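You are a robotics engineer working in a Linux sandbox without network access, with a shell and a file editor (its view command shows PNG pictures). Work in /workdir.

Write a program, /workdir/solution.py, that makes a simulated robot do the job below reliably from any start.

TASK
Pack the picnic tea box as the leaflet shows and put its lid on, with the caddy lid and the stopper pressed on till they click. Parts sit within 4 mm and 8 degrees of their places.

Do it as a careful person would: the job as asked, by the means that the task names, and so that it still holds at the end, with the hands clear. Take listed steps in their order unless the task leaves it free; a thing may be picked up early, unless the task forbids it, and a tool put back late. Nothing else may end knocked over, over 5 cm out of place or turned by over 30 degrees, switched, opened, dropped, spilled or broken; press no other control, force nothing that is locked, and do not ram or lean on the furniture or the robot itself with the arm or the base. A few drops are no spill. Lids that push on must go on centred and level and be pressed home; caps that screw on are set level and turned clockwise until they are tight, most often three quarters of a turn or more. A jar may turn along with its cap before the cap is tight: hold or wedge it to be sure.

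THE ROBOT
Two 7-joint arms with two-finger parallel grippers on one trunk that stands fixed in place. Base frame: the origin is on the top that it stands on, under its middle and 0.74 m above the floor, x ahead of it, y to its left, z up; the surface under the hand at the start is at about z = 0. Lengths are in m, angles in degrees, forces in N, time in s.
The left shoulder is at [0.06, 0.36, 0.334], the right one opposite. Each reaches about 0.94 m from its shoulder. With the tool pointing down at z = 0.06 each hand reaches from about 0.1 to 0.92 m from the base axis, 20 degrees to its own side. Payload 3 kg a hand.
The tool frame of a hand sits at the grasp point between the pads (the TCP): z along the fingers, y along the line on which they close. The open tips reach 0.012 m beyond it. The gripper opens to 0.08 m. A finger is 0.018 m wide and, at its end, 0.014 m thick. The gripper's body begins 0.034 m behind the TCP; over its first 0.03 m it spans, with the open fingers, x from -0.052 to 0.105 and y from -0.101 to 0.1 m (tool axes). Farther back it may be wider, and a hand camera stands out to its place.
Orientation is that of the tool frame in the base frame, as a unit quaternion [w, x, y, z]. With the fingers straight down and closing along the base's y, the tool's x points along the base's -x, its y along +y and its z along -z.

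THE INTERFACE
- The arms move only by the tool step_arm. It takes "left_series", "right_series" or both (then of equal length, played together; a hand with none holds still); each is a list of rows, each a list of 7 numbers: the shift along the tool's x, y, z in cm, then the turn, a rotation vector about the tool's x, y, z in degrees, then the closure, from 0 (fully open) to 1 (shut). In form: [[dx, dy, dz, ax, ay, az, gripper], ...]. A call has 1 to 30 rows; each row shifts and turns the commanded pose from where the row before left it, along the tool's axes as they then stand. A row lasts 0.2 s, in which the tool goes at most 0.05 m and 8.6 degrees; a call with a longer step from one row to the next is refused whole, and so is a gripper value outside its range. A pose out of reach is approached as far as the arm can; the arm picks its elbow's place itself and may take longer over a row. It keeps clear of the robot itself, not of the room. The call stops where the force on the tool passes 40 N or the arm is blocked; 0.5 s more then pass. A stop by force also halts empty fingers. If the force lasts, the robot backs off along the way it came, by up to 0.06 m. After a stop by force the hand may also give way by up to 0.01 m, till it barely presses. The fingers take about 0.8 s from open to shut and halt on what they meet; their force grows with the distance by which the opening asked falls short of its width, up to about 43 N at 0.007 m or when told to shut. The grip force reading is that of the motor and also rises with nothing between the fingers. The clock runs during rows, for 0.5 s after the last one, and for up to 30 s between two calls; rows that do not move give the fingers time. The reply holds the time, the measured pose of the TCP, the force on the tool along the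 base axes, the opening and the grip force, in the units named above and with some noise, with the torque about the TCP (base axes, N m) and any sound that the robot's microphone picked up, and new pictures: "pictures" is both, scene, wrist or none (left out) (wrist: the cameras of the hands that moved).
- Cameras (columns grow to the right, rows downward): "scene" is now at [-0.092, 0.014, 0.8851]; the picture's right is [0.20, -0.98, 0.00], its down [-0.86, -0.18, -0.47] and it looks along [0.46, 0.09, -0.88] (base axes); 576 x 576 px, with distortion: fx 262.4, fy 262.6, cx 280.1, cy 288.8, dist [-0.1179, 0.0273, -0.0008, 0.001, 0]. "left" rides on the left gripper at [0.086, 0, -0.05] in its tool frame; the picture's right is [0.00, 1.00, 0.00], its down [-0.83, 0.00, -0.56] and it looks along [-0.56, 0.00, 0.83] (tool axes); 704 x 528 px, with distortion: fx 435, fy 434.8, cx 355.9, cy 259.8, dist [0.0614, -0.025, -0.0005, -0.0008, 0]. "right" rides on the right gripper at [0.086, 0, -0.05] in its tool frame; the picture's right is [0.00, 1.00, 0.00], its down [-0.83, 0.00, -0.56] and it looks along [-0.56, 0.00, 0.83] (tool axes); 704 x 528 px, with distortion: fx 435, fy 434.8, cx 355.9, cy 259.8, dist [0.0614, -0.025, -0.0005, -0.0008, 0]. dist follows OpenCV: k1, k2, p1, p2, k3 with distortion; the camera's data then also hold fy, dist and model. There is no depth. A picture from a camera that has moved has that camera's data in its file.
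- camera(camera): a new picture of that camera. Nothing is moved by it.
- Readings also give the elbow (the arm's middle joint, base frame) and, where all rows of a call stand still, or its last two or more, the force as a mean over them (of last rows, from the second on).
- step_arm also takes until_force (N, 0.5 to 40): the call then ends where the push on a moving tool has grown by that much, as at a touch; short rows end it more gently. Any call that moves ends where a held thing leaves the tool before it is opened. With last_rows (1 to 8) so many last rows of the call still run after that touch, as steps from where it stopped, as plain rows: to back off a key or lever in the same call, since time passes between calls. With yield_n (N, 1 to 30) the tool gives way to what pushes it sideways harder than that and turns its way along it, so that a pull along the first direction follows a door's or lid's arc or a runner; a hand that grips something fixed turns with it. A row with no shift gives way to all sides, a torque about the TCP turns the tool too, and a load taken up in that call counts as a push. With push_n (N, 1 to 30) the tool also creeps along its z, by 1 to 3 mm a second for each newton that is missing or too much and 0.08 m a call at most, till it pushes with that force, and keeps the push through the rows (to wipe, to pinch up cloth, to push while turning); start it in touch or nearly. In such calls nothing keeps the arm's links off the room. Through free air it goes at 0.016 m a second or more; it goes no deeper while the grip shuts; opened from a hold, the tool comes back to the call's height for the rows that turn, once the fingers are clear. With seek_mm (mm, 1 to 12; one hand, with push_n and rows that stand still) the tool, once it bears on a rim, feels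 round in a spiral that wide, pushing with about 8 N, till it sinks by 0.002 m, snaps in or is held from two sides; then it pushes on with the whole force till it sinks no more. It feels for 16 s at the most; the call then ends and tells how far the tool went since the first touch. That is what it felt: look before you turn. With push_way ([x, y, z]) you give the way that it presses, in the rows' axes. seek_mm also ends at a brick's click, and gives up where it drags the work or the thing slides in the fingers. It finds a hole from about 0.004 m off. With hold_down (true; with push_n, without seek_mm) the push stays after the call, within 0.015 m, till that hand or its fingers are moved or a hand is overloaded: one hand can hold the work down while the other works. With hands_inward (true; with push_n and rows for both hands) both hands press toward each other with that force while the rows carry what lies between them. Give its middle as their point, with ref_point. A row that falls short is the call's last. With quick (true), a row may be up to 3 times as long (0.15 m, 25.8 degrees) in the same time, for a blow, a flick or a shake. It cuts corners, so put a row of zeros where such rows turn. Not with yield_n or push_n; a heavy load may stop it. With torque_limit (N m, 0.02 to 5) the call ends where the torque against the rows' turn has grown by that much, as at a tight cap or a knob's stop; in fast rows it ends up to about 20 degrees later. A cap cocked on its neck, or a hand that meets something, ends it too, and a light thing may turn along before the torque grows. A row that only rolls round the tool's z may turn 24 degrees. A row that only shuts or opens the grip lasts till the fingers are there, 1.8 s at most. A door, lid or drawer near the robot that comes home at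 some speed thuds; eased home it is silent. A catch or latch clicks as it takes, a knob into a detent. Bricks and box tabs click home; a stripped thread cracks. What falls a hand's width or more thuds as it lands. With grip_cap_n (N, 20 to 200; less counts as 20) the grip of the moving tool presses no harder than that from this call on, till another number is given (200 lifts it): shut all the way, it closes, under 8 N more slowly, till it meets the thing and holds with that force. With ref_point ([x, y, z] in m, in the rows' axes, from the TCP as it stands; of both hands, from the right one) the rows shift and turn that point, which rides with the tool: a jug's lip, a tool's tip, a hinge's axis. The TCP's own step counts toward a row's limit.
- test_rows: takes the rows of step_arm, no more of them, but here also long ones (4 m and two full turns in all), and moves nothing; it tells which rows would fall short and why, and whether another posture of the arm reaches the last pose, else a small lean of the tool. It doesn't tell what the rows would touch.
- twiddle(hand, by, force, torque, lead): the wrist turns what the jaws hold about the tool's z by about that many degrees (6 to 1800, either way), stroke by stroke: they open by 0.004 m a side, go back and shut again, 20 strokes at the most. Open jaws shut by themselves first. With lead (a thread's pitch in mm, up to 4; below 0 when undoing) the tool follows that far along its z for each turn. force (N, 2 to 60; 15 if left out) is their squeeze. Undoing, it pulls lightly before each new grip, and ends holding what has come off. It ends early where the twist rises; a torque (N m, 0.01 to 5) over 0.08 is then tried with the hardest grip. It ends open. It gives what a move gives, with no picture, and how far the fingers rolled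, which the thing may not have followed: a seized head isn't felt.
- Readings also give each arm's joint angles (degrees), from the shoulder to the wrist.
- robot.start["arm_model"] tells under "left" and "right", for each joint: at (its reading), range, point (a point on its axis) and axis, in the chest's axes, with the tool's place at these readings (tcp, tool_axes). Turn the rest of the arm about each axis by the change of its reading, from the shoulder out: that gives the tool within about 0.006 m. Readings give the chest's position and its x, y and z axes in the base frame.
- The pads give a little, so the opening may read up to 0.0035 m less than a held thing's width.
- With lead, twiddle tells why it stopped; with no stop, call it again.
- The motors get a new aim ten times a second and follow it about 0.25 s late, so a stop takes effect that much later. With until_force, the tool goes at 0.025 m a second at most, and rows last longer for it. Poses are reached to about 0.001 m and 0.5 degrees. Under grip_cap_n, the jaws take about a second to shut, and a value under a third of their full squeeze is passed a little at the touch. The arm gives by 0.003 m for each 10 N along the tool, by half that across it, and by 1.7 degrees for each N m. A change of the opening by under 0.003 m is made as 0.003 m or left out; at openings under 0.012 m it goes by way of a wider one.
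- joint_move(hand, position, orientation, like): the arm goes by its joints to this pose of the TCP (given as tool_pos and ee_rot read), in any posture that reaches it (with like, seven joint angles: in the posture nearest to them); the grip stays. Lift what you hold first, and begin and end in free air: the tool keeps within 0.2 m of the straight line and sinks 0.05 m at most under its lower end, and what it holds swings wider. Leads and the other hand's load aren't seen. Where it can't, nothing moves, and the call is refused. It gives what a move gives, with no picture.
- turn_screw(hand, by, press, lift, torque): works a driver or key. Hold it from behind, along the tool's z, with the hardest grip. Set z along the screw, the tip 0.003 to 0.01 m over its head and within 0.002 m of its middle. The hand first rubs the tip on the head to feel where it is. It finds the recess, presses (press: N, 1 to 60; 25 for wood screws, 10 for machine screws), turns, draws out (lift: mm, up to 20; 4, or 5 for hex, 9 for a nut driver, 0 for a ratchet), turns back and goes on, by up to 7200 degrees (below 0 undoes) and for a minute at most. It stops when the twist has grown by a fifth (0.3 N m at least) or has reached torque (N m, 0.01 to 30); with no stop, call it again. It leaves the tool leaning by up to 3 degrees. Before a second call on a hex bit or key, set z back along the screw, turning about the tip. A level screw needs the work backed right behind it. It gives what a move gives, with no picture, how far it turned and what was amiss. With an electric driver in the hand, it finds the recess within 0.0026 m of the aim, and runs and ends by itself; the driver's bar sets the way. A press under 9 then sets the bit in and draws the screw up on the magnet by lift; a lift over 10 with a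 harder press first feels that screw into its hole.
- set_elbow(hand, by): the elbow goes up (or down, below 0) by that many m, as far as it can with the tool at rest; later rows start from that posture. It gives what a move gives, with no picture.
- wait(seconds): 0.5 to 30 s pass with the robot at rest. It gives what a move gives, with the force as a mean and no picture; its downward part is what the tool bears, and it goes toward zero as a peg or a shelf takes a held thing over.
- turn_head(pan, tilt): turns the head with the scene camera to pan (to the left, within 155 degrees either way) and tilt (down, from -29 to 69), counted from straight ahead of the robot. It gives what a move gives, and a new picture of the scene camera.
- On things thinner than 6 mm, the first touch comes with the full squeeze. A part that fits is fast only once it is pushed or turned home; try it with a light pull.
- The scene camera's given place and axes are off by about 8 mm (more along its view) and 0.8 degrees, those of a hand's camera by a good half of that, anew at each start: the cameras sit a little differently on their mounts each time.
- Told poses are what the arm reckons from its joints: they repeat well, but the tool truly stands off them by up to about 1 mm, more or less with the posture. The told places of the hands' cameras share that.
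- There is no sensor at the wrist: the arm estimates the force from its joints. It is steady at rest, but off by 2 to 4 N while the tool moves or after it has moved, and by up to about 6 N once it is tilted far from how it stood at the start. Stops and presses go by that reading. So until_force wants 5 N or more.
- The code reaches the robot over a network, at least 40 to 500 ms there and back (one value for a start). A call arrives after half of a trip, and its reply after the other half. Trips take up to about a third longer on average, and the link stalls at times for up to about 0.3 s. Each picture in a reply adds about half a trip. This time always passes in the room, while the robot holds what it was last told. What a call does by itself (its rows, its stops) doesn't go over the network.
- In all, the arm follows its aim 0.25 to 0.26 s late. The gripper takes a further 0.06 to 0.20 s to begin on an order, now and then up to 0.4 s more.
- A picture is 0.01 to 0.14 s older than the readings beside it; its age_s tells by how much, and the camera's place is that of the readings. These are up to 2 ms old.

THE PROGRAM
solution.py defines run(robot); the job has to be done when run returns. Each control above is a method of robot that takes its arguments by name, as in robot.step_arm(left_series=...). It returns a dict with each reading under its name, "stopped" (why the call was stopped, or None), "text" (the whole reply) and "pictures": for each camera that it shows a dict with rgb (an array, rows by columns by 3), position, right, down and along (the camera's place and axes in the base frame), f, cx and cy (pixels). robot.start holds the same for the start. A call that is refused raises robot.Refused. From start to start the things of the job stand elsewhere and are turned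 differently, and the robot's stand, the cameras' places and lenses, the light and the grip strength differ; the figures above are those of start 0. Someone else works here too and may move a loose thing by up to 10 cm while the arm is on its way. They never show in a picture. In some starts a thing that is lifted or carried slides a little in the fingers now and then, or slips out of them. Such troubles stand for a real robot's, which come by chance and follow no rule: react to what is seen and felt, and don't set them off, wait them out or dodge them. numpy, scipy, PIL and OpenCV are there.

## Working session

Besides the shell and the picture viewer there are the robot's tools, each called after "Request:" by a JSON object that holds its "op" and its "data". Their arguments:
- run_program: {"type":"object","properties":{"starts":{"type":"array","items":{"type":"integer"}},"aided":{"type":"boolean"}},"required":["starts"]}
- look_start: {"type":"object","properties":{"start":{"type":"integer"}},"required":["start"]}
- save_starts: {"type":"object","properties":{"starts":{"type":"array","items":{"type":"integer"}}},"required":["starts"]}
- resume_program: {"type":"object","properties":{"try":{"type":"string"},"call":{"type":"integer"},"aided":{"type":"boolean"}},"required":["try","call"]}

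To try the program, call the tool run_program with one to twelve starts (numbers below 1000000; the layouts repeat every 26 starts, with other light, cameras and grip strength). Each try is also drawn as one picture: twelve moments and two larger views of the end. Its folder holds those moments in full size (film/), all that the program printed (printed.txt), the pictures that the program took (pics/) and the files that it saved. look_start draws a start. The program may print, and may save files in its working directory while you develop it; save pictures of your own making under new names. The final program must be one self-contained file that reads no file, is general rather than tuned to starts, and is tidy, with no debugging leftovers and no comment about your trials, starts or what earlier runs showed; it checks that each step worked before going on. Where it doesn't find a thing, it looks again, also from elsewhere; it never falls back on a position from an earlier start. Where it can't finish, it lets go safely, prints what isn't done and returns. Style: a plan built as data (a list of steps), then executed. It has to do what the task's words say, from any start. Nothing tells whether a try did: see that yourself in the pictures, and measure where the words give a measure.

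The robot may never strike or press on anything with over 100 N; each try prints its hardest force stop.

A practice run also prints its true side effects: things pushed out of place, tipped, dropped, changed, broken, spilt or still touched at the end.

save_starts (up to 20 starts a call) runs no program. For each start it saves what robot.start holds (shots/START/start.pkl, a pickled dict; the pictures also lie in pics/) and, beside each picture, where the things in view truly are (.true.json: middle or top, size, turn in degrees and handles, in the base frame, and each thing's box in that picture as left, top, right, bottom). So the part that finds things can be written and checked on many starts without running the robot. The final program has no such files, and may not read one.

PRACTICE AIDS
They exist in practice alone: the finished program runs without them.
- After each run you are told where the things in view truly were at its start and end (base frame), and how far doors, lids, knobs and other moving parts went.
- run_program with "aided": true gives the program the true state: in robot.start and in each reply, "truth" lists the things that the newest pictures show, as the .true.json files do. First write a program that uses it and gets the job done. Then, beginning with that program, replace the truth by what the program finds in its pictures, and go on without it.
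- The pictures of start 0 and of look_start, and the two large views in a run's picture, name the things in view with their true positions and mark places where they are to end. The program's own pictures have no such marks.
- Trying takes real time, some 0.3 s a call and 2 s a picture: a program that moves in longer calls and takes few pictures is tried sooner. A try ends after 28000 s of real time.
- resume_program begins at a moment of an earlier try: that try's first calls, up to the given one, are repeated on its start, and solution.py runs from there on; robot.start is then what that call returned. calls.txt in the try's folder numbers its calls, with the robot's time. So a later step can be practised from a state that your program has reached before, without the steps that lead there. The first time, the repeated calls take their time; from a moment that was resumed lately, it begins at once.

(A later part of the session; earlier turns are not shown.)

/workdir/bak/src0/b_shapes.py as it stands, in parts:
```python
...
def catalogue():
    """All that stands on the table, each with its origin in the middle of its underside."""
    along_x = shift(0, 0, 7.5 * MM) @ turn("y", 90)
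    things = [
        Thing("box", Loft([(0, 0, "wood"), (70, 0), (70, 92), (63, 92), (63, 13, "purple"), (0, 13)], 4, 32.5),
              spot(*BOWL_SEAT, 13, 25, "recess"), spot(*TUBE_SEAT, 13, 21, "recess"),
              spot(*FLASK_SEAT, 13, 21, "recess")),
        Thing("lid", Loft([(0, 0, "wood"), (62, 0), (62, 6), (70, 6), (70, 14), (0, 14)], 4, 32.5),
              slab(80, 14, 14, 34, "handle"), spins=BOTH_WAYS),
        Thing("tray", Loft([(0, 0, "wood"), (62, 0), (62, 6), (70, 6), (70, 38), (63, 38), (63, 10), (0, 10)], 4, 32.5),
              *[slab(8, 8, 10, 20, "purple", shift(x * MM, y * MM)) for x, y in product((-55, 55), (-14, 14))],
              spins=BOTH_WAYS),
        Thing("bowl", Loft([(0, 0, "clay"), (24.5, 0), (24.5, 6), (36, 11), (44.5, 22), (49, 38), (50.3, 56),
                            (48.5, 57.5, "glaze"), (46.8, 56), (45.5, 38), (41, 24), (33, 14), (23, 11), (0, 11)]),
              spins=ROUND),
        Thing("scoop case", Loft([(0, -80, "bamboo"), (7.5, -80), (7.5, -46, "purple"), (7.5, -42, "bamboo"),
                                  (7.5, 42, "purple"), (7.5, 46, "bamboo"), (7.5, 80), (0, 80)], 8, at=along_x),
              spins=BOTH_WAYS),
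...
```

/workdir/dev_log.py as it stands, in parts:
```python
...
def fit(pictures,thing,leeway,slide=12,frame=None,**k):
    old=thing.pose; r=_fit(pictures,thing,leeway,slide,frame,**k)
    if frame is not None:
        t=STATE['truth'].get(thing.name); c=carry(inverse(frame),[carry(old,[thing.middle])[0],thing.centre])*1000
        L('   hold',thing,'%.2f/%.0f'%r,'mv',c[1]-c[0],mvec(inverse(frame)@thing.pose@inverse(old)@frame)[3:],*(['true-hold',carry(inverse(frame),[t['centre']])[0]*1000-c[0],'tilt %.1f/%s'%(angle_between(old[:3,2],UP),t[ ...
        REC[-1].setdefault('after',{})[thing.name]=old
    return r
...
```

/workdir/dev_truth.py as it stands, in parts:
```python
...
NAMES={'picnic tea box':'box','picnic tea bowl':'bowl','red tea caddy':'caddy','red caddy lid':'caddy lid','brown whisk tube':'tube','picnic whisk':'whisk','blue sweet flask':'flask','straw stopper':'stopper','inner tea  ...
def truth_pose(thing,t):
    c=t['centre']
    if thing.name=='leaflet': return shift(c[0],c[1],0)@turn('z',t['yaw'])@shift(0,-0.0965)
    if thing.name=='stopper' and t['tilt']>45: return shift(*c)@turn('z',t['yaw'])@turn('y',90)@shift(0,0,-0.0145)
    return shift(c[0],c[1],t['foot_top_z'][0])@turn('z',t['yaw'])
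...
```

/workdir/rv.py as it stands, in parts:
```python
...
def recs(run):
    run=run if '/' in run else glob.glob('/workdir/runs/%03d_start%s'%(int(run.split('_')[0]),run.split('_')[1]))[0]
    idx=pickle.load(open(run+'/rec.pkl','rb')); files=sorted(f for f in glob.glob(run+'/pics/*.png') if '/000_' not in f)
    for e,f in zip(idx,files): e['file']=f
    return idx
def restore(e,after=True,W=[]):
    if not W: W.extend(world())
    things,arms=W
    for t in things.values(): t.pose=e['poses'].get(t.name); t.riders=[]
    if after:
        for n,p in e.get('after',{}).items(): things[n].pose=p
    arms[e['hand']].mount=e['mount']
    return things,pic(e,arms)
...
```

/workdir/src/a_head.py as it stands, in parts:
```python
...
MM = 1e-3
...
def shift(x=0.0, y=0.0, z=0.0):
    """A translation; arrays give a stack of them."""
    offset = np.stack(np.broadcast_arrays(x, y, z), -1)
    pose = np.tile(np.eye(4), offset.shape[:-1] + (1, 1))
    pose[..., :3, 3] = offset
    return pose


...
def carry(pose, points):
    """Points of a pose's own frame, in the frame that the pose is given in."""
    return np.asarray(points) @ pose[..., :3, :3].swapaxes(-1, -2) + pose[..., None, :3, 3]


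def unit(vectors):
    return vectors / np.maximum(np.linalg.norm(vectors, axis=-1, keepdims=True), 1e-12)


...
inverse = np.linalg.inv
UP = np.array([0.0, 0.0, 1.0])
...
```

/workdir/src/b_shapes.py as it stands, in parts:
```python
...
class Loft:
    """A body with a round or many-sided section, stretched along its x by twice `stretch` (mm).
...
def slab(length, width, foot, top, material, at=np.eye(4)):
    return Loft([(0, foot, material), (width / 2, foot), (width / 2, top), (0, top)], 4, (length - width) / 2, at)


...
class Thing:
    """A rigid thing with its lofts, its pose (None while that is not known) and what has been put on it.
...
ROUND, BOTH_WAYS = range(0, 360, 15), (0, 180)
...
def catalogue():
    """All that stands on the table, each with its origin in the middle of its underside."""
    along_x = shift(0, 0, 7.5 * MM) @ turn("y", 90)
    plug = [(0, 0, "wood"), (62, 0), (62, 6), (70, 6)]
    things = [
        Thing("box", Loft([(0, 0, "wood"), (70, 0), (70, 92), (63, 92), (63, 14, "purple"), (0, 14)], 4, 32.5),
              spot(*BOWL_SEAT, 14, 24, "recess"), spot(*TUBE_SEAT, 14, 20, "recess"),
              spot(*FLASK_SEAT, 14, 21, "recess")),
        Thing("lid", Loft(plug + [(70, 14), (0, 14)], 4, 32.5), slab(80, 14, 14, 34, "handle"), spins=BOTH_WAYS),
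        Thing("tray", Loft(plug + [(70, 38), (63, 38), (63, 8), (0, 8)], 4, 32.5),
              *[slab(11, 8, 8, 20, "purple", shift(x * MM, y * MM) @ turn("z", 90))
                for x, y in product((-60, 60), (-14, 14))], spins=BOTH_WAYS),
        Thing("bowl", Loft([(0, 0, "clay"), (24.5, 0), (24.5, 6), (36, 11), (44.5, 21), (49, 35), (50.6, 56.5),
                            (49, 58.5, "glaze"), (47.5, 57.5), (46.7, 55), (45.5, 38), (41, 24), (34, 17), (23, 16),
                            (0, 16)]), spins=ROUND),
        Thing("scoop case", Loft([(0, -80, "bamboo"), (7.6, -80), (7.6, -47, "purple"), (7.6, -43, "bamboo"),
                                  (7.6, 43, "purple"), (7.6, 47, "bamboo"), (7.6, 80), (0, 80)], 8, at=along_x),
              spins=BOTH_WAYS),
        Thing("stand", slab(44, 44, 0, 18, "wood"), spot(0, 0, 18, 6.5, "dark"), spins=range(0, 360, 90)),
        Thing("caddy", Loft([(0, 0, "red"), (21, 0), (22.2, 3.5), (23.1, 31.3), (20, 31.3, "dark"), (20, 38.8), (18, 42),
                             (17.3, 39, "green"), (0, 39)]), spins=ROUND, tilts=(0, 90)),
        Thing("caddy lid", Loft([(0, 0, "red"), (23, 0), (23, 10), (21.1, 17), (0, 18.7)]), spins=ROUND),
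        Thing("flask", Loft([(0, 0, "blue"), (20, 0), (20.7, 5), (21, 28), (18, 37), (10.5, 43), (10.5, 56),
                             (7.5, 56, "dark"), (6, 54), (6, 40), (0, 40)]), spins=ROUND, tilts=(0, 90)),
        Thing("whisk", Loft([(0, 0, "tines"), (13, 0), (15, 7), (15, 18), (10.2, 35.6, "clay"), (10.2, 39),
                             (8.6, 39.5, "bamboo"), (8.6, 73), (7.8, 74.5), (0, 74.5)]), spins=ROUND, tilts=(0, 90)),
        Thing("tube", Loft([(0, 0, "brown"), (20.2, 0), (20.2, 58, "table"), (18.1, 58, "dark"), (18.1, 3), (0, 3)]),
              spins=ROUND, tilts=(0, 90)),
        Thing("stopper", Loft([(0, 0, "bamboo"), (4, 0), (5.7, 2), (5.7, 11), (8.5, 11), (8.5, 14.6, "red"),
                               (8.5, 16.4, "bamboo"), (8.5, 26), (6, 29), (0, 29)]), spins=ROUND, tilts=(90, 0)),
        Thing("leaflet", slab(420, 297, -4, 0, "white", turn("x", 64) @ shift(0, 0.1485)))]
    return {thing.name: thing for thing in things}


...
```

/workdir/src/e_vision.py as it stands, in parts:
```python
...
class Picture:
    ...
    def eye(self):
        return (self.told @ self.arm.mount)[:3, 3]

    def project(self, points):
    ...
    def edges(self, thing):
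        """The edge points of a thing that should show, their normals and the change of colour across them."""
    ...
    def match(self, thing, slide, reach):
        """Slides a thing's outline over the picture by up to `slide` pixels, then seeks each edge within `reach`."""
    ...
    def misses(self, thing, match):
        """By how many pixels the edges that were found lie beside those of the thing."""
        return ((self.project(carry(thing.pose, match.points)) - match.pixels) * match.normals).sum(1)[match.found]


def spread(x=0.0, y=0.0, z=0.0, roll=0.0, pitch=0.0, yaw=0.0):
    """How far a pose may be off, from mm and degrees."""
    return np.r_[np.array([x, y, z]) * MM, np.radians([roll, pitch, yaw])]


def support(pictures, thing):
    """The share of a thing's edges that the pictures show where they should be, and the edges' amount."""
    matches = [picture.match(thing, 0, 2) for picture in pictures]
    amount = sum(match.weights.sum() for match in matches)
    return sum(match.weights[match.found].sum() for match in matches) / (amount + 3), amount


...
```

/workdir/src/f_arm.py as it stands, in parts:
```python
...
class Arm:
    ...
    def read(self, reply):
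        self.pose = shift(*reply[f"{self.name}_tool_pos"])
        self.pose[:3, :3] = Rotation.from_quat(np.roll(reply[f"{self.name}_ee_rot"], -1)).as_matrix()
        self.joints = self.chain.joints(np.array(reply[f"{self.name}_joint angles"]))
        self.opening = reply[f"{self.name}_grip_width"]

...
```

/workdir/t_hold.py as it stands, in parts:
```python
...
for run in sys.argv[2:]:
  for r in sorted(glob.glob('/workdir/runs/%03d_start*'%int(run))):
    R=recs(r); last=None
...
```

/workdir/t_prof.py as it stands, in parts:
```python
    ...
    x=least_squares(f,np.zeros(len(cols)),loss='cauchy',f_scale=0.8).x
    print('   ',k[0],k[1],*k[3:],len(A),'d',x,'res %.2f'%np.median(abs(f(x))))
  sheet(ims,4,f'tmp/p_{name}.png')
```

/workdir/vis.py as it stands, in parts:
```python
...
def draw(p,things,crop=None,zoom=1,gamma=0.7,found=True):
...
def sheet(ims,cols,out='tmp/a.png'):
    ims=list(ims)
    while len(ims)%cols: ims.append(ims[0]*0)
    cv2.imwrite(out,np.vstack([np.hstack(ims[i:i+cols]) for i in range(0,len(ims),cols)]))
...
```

```bash
cd /workdir; cat > t_prof2.py <<'E'
from rv import *
names=sys.argv[1].split(','); runs=[r for a in sys.argv[2].split(',') for r in sorted(glob.glob('/workdir/runs/%03d_start*'%int(a)))]
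for name in names:
  groups={}; errs=[]; ims=[]; sups=[]
  for r in runs:
    R=recs(r); mounts={e['hand']:e['mount'] for e in R}
    for e in R:
        t=[t for t in e['truth'] if NAMES[t['name']]==name]
        if not t or e['load']==name or t[0]['tilt']>0 or e['step']=='survey' and name!='box': continue
        if np.linalg.norm(e['tool'][:3,3]-t[0]['centre'])>0.24+0.1*(name in('box','tray','lid')): continue
        e['mount']=mounts[e['hand']]; things,p=restore(e); th=things[name]
        P0=th.pose=truth_pose(th,t[0])
        if support([p],th)[1]<50 or name in('caddy','bowl','tube','flask') and th.pose[2,3]>0.003: continue
        if any(o.pose is not None and o is not th and np.linalg.norm(o.pose[:2,3]-P0[:2,3])<0.01 and o.pose[2,3]>P0[2,3]+0.01 and o.size>0.2 for o in things.values()): continue
        s=fit([p],th,spread(4,4,0,0,0,2 if len(th.spins)<9 else 0),8)
        if s[0]<0.35: continue
        errs.append(np.r_[(th.pose-P0)[:2,3]*1000,((th.pose-P0)[:2,3]*1000)@unit(P0[:2,3]-p.eye[:2]),p.eye[2]]); sups.append(s[0])
        ims.append(draw(p,[th],crop=380))
        th.pose=shift(*(P0-th.pose)[:3,3]*float(sys.argv[3]))@th.pose
        m=p.match(th,0,5); miss=-p.misses(th,m); P=m.points[m.found]; N=m.normals[m.found]
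        ch=p.edges(th)[0][m.found]; firsts=np.cumsum([0]+[len(l.quads) for l in th.lofts])
        for k,(x,n,d,c) in enumerate(zip(P,N,miss,ch)):
            li=np.searchsorted(firsts,th.sides[c,0],'right')-1; l=th.lofts[li]; a,b=(th.sides[c]-firsts[li])//l.sides
            y=carry(inverse(l.at),[x])[0]
            if l.sides==4: er=np.array([np.sign(y[0]),0,0]) if abs(y[0])-l.stretch>abs(y[1]) else np.array([0,np.sign(y[1]),0])
            else: er=unit(y*[1,1,0])
            key=(li,'ring',max(a,b),tuple((l.profile[max(a,b)]*1000).round(1).tolist())) if a!=b else (li,'side',a,tuple((l.profile[a]*1000).round(1).tolist()))
            if l.sides==4 and a!=b: key+=('x' if er[0] else 'y',)
            W=th.pose@l.at; uv=p.project(carry(W,np.array([y,y+er*MM,y+UP*MM,y+[MM,0,0],y+[0,MM,0]])))
            groups.setdefault(key,[]).append([*((uv[1:]-uv[0])@n),d])
  errs=np.array(errs); lo=errs[:,3]<0.2
  print(name,len(errs),'err sd',errs.std(0)[:3],'radial bias high %.2f low %.2f'%(errs[~lo,2].mean(),errs[lo,2].mean() if lo.any() else 0),'max',abs(errs).max(0)[:3],'support',np.percentile(sups,[0,10,50]))
  for k in sorted(groups):
    A=np.array(groups[k])
    if len(A)<40: continue
    cols=[0] if k[1]=='side' else [0,1,2,3] if k[0]>0 else [0,1]
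    f=lambda x:np.r_[A[:,cols]@x-A[:,4],x*0.7]
    x=least_squares(f,np.zeros(len(cols)),loss='cauchy',f_scale=0.8).x
    print('   ',k[0],k[1],*k[3:],len(A),'d',x,'res %.2f'%np.median(abs(f(x))))
  sheet(ims[::max(len(ims)//8,1)][:8],4,f'tmp/p_{name}.png')
E
export OMP_NUM_THREADS=1; (python t_prof2.py caddy,tube,flask,bowl 11,12 1 > tmp/o1 2>&1 &  python t_prof2.py tray,lid 11,12 0 > tmp/o2 2>&1; wait); cat tmp/o1 tmp/o2
```

```text
caddy 24 err sd [1.57 1.17 1.03] radial bias high 1.26 low 2.02 max [3.48 4.54 5.37] support [0.59 0.75 0.86]
    0 ring (21.0, 0.0) 93 d [-3.72 -6.12] res 2.11
    0 ring (22.2, 3.5) 429 d [-0.18  2.79] res 0.91
    0 ring (23.1, 31.3) 684 d [0.28 0.23] res 1.18
    0 ring (20.0, 31.3) 293 d [-0.29  1.66] res 0.78
    0 ring (20.0, 38.8) 308 d [-0.05  1.35] res 0.87
    0 ring (18.0, 42.0) 550 d [-0.13  1.64] res 0.98
    0 ring (17.3, 39.0) 540 d [-0.18  1.54] res 0.96
    0 side (22.2, 3.5) 367 d [-0.08] res 1.13
    0 side (20.0, 31.3) 94 d [0.02] res 0.96
tube 22 err sd [0.86 0.74 0.61] radial bias high 0.42 low 0.81 max [1.66 1.51 1.57] support [0.57 0.67 0.83]
    0 ring (20.2, 0.0) 289 d [0.42 1.27] res 1.48
    0 ring (20.2, 58.0) 272 d [-0.06  0.49] res 1.06
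    0 ring (18.1, 58.0) 721 d [-0.01  0.45] res 1.17
    0 side (20.2, 0.0) 471 d [0.14] res 2.16
flask 51 err sd [1.05 0.8  1.01] radial bias high 0.49 low 1.03 max [2.28 2.04 2.92] support [0.56 0.69 0.8 ]
    0 ring (20.0, 0.0) 356 d [-1.52 -1.81] res 1.67
    0 ring (20.7, 5.0) 88 d [-1.16  0.61] res 1.13
    0 ring (21.0, 28.0) 277 d [-0.22  0.29] res 0.67
    0 ring (18.0, 37.0) 279 d [0.17 0.98] res 1.03
    0 ring (10.5, 56.0) 1320 d [0.09 0.34] res 0.87
    0 ring (7.5, 56.0) 1548 d [-0.25  0.28] res 1.20
    0 ring (6.0, 54.0) 255 d [0.34 0.41] res 0.75
    0 side (20.0, 0.0) 114 d [-1.37] res 1.25
    0 side (20.7, 5.0) 427 d [-0.7] res 1.03
    0 side (21.0, 28.0) 237 d [0.49] res 0.88
    0 side (10.5, 43.0) 247 d [-0.27] res 1.15
bowl 24 err sd [0.63 0.78 0.64] radial bias high -0.45 low -0.29 max [1.71 2.22 1.55] support [0.69 0.72 0.84]
    0 ring (44.5, 21.0) 128 d [1.23 2.32] res 1.48
    0 ring (49.0, 35.0) 254 d [0.34 0.6 ] res 1.14
    0 ring (50.6, 56.5) 578 d [ 0.04 -0.48] res 0.77
    0 ring (49.0, 58.5) 1336 d [ 0.09 -0.08] res 0.75
    0 ring (46.7, 55.0) 131 d [-0.01  0.5 ] res 0.83
    0 side (44.5, 21.0) 46 d [0.56] res 1.98
    0 side (49.0, 35.0) 185 d [0.11] res 0.81
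tray 75 err sd [1.35 0.71 1.09] radial bias high 0.28 low 0.98 max [5.22 2.82 4.36] support [0.37 0.5  0.72]
    0 ring (62.0, 0.0) y 65 d [1.11 1.35] res 0.18
    0 ring (70.0, 6.0) x 267 d [-1.64 -1.81] res 0.23
    0 ring (70.0, 6.0) y 427 d [0.08 0.31] res 0.21
    0 ring (70.0, 38.0) x 1785 d [-0.04 -0.12] res 0.18
    0 ring (70.0, 38.0) y 3634 d [-0.02 -0.05] res 0.18
    0 ring (63.0, 38.0) x 1331 d [ 0.16 -0.12] res 0.21
    0 ring (63.0, 38.0) y 2649 d [ 0.21 -0.06] res 0.30
    0 ring (63.0, 8.0) x 1404 d [-2.43  2.07] res 1.50
    0 ring (63.0, 8.0) y 2102 d [-2.33  3.53] res 1.35
    0 side (70.0, 6.0) 118 d [-0.21] res 0.32
    0 side (63.0, 38.0) 96 d [0.58] res 0.58
    1 ring (4.0, 8.0) x 189 d [ 1.44  2.94 -1.33  1.38] res 0.29
    1 ring (4.0, 8.0) y 286 d [-0.01  2.47  1.26  0.18] res 0.34
    1 ring (4.0, 20.0) x 327 d [ 1.4  -0.43 -1.07 -1.72] res 0.56
    1 ring (4.0, 20.0) y 552 d [-0.03 -0.14 -0.29  0.05] res 0.35
    1 side (4.0, 8.0) 667 d [0.03] res 1.30
    2 ring (4.0, 8.0) x 179 d [1.3  2.85 0.97 0.14] res 0.35
    2 ring (4.0, 8.0) y 310 d [0.05 2.5  1.25 0.16] res 0.24
    2 ring (4.0, 20.0) x 346 d [ 1.18 -0.25  1.02 -0.87] res 0.50
    2 ring (4.0, 20.0) y 611 d [-0.11 -0.11 -0.06  0.09] res 0.43
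    2 side (4.0, 8.0) 691 d [0.19] res 1.48
    3 ring (4.0, 8.0) x 179 d [ 1.33  2.67 -1.3  -1.35] res 0.46
    3 ring (4.0, 8.0) y 252 d [ 0.    2.37  0.58 -0.  ] res 0.22
    3 ring (4.0, 20.0) x 341 d [ 1.34 -1.06 -1.39  3.6 ] res 0.73
    3 ring (4.0, 20.0) y 548 d [-0.06 -0.12  0.41 -0.09] res 0.39
    3 side (4.0, 8.0) 625 d [0.24] res 1.47
    4 ring (4.0, 8.0) x 184 d [ 1.46  3.14  0.99 -1.36] res 0.48
    4 ring (4.0, 8.0) y 292 d [ 0.03  2.41 -0.17  0.01] res 0.28
    4 ring (4.0, 20.0) x 337 d [1.54 0.14 0.66 0.17] res 0.73
    4 ring (4.0, 20.0) y 556 d [-0.09 -0.07 -0.38 -0.11] res 0.39
    4 side (4.0, 8.0) 658 d [0.25] res 1.07
lid 69 err sd [1.   1.04 1.13] radial bias high 0.24 low 0.93 max [3.35 4.09 4.36] support [0.59 0.73 0.89]
    0 ring (62.0, 0.0) y 104 d [6.28 4.82] res 0.27
    0 ring (70.0, 6.0) x 535 d [-0.52  0.7 ] res 0.40
    0 ring (70.0, 6.0) y 1211 d [-0.6   0.54] res 0.49
    0 ring (70.0, 14.0) x 1850 d [ 0.03 -0.17] res 0.21
    0 ring (70.0, 14.0) y 3278 d [-0.17 -0.47] res 0.35
    0 side (70.0, 6.0) 97 d [-0.23] res 0.65
    1 ring (7.0, 14.0) x 146 d [-0.69  1.06 -0.28  3.32] res 0.64
    1 ring (7.0, 14.0) y 546 d [-1.34  0.35  0.14 -0.53] res 0.41
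    1 ring (7.0, 34.0) x 310 d [-0.61 -0.84 -0.2  -0.36] res 0.55
    1 ring (7.0, 34.0) y 1787 d [-0.34 -0.8   1.04 -0.19] res 0.66
    1 side (7.0, 14.0) 325 d [-1.34] res 0.80
```

```bash
cd /workdir; python -c "
import cv2,numpy as np
a=[cv2.imread('tmp/p_%s.png'%n) for n in ('caddy','flask','lid')]
cv2.imwrite('tmp/a.png',np.vstack([a[0][:380],a[1][:380],a[2][:380]]))"; python rv.py 12_4 455: 12_1 717:lid 12_3 $(grep -A400 "STEP scoop" runs/012_start3/log.txt | grep picture | awk '{print $1":tray"}' | sed -n '4p;5p'); cp tmp/a.png tmp/b.png;  python -c "
import cv2,numpy as np
a=[cv2.imread('tmp/p_%s.png'%n) for n in ('caddy','flask','lid')]
cv2.imwrite('tmp/a.png',np.vstack([a[0][:380],a[1][:380],a[2][:380]]))"
```

```text
(no output)
```

View /workdir/tmp/a.png

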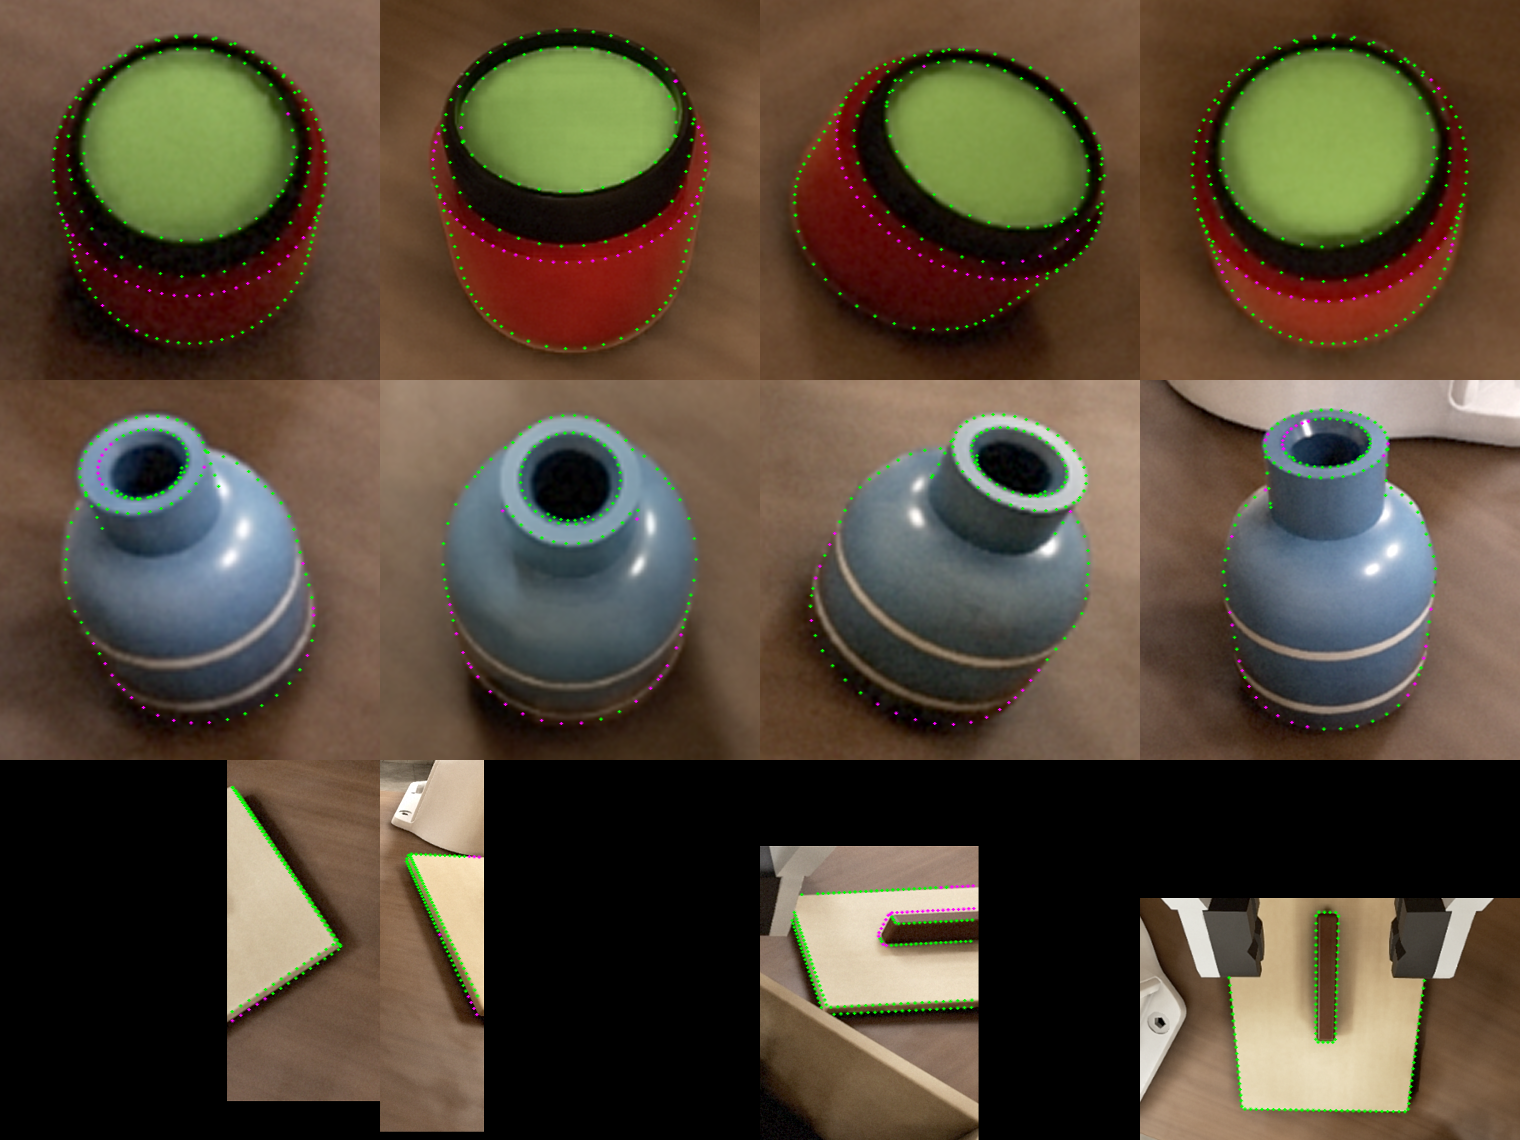

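View /workdir/tmp/b.png

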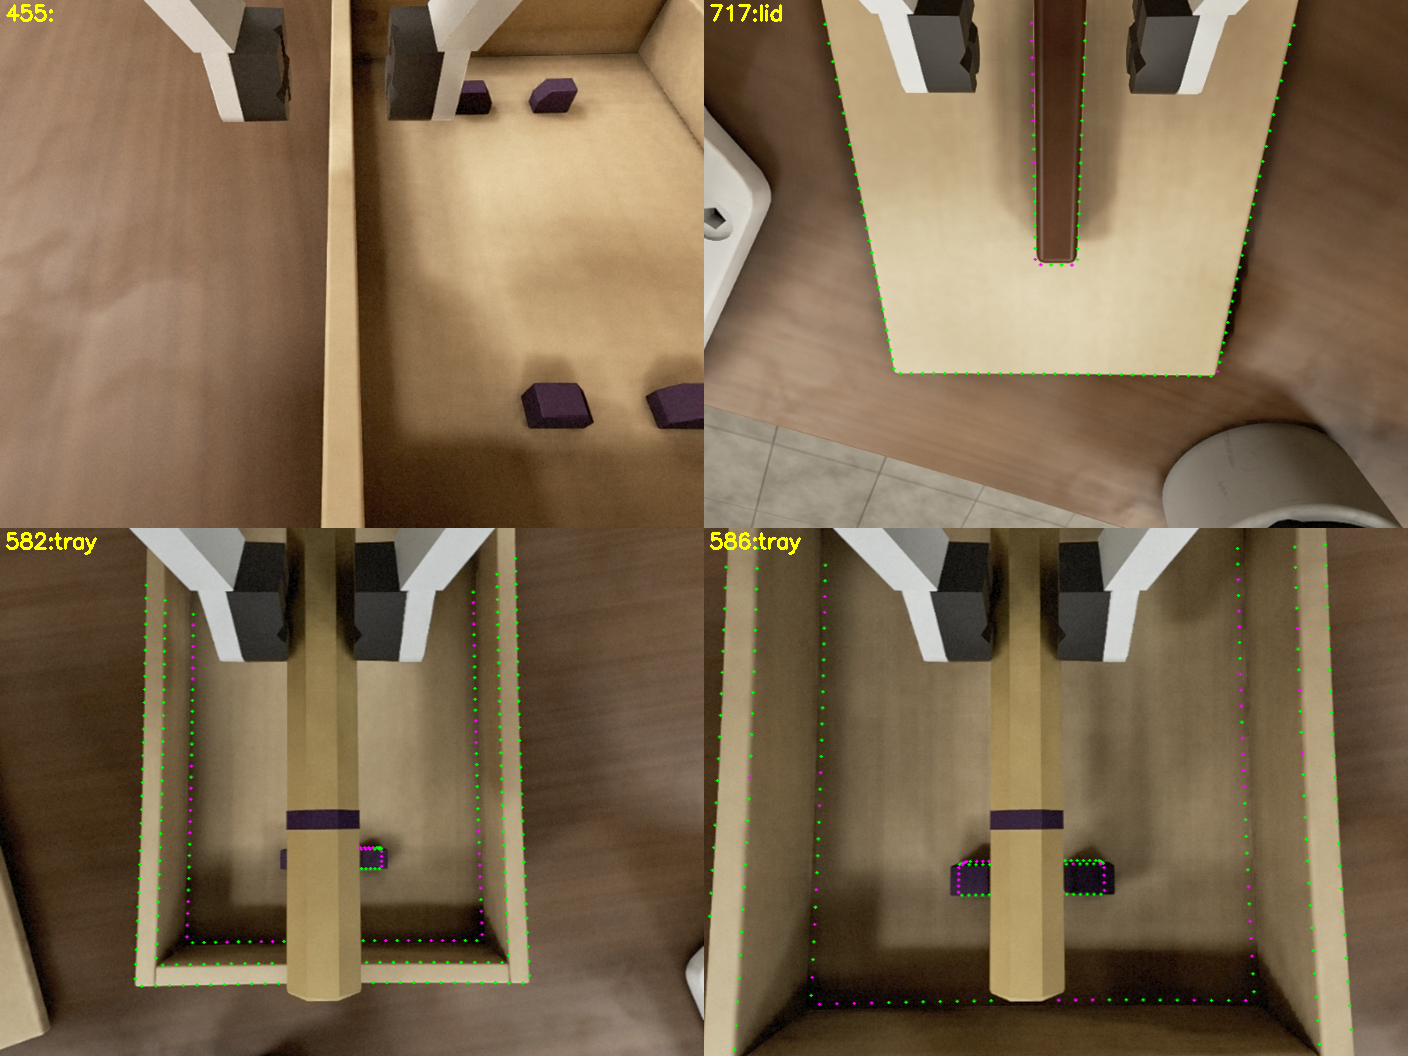

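```bash
cd /workdir; python - <<'E'
p='src/b_shapes.py'; s=open(p).read()
a=s.index('        Thing("caddy", Loft'); b=s.index('        Thing("caddy lid"')
s=s[:a]+'''        Thing("caddy", Loft([(0, 0, "red"), (20, 0), (22, 5), (23.3, 30), (22.6, 32.3), (20, 33, "dark"), (20, 40),
                             (18, 43.5), (17.2, 40.5, "green"), (0, 40.5)]), spins=ROUND, tilts=(0, 90)),
'''+s[b:]
a=s.index('        Thing("flask", Loft'); b=s.index('        Thing("whisk"')
s=s[:a]+'''        Thing("flask", Loft([(0, 0, "blue"), (19, 0), (20.3, 7, "glaze"), (20.4, 8.5, "blue"), (21.3, 21, "glaze"),
                             (21.3, 22.5, "blue"), (21, 29), (18, 38), (10.5, 43), (10.5, 56), (7.4, 56),
                             (6, 54, "dark"), (6, 40), (0, 40)]), spins=ROUND, tilts=(0, 90)),
'''+s[b:]
s=s.replace('(63, 38), (63, 8), (0, 8)]','(63, 38), (63, 10), (0, 10)]').replace('slab(11, 8, 8, 20, "purple"','slab(13.6, 8, 10, 20, "purple"').replace('(-14, 14))]','(-15, 15))]')
s=s.replace('slab(80, 14, 14, 34, "handle")','slab(79, 13, 14, 33.6, "handle")').replace('(20.2, 58, "table"), (18.1, 58, "dark")','(20.2, 58.4, "table"), (18.1, 58.4, "dark")')
open(p,'w').write(s)
E
export OMP_NUM_THREADS=1; (python t_prof2.py caddy,flask 11,12 1 > tmp/o1 2>&1 &  python t_prof2.py tray 11,12 0 > tmp/o2 2>&1; wait); cat tmp/o1; head -18 tmp/o2;  python -c "
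import cv2,numpy as np
a=[cv2.imread('tmp/p_%s.png'%n) for n in ('caddy','flask')]
cv2.imwrite('tmp/a.png',np.vstack([a[0][:380],a[1][:380]]))"
```

```text
caddy 24 err sd [1.   0.71 0.87] radial bias high 0.53 low 0.66 max [3.   2.76 3.53] support [0.63 0.74 0.87]
    0 ring (20.0, 0.0) 92 d [-0.44  1.17] res 1.33
    0 ring (22.0, 5.0) 218 d [-0.17  0.91] res 0.98
    0 ring (23.3, 30.0) 326 d [-0.39  3.74] res 0.94
    0 ring (22.6, 32.3) 594 d [ 0.79 -0.82] res 1.31
    0 ring (20.0, 33.0) 354 d [-0.1   1.03] res 0.99
    0 ring (20.0, 40.0) 299 d [-0.01  0.21] res 0.89
    0 ring (18.0, 43.5) 663 d [-0.15  0.7 ] res 0.96
    0 ring (17.2, 40.5) 586 d [-0.1   0.41] res 0.96
    0 side (20.0, 0.0) 54 d [-0.6] res 1.27
    0 side (22.0, 5.0) 322 d [-0.15] res 1.48
    0 side (20.0, 33.0) 94 d [0.09] res 0.93
    0 side (20.0, 40.0) 52 d [0.28] res 1.19
flask 56 err sd [1.01 0.83 1.  ] radial bias high 0.38 low 1.02 max [2.15 1.93 2.85] support [0.59 0.67 0.83]
    0 ring (19.0, 0.0) 375 d [-0.56 -0.9 ] res 1.71
    0 ring (20.3, 7.0) 420 d [-1.06 -0.46] res 1.36
    0 ring (20.4, 8.5) 342 d [-0.45  0.59] res 1.06
    0 ring (21.3, 21.0) 193 d [-0.8   1.22] res 1.01
    0 ring (21.3, 22.5) 229 d [-0.86  0.2 ] res 0.99
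    0 ring (21.0, 29.0) 232 d [-0.35  0.45] res 0.68
    0 ring (18.0, 38.0) 313 d [-0.21  0.91] res 0.99
    0 ring (10.5, 43.0) 746 d [0.24 0.54] res 1.12
    0 ring (10.5, 56.0) 1305 d [0.09 0.34] res 0.87
    0 ring (7.4, 56.0) 447 d [-0.23 -0.04] res 0.77
    0 ring (6.0, 54.0) 1320 d [0.39 0.13] res 1.17
    0 side (19.0, 0.0) 144 d [-0.89] res 1.30
    0 side (20.3, 7.0) 67 d [-0.96] res 1.20
    0 side (20.4, 8.5) 294 d [-0.97] res 1.00
    0 side (21.3, 21.0) 78 d [-0.94] res 0.78
    0 side (21.3, 22.5) 162 d [-0.45] res 0.74
    0 side (21.0, 29.0) 256 d [0.21] res 0.85
    0 side (10.5, 43.0) 246 d [-0.25] res 1.12
tray 76 err sd [1.34 0.69 1.1 ] radial bias high 0.29 low 0.88 max [5.25 2.84 4.34] support [0.52 0.74 0.81]
    0 ring (62.0, 0.0) y 65 d [1.31 1.5 ] res 0.19
    0 ring (70.0, 6.0) x 268 d [-1.71 -2.13] res 0.20
    0 ring (70.0, 6.0) y 428 d [0.01 0.25] res 0.17
    0 ring (70.0, 38.0) x 1783 d [-0.02 -0.15] res 0.19
    0 ring (70.0, 38.0) y 3644 d [-0.01 -0.07] res 0.21
    0 ring (63.0, 38.0) x 1328 d [ 0.17 -0.12] res 0.22
    0 ring (63.0, 38.0) y 2624 d [ 0.21 -0.06] res 0.32
    0 ring (63.0, 10.0) x 1331 d [-2.59  1.62] res 1.55
    0 ring (63.0, 10.0) y 1972 d [-2.51  2.66] res 1.24
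    0 side (70.0, 6.0) 119 d [-0.22] res 0.31
    0 side (63.0, 38.0) 94 d [0.6] res 0.52
    1 ring (4.0, 10.0) x 235 d [ 0.15  0.86 -0.26  0.47] res 0.25
    1 ring (4.0, 10.0) y 371 d [-0.03  0.53  0.42  0.11] res 0.19
    1 ring (4.0, 20.0) x 406 d [ 0.28 -0.    0.02 -0.06] res 0.45
    1 ring (4.0, 20.0) y 664 d [-0.05 -0.03 -0.5   0.01] res 0.33
    1 side (4.0, 10.0) 635 d [-0.05] res 0.50
    2 ring (4.0, 10.0) x 210 d [0.03 0.78 0.13 0.12] res 0.29
```

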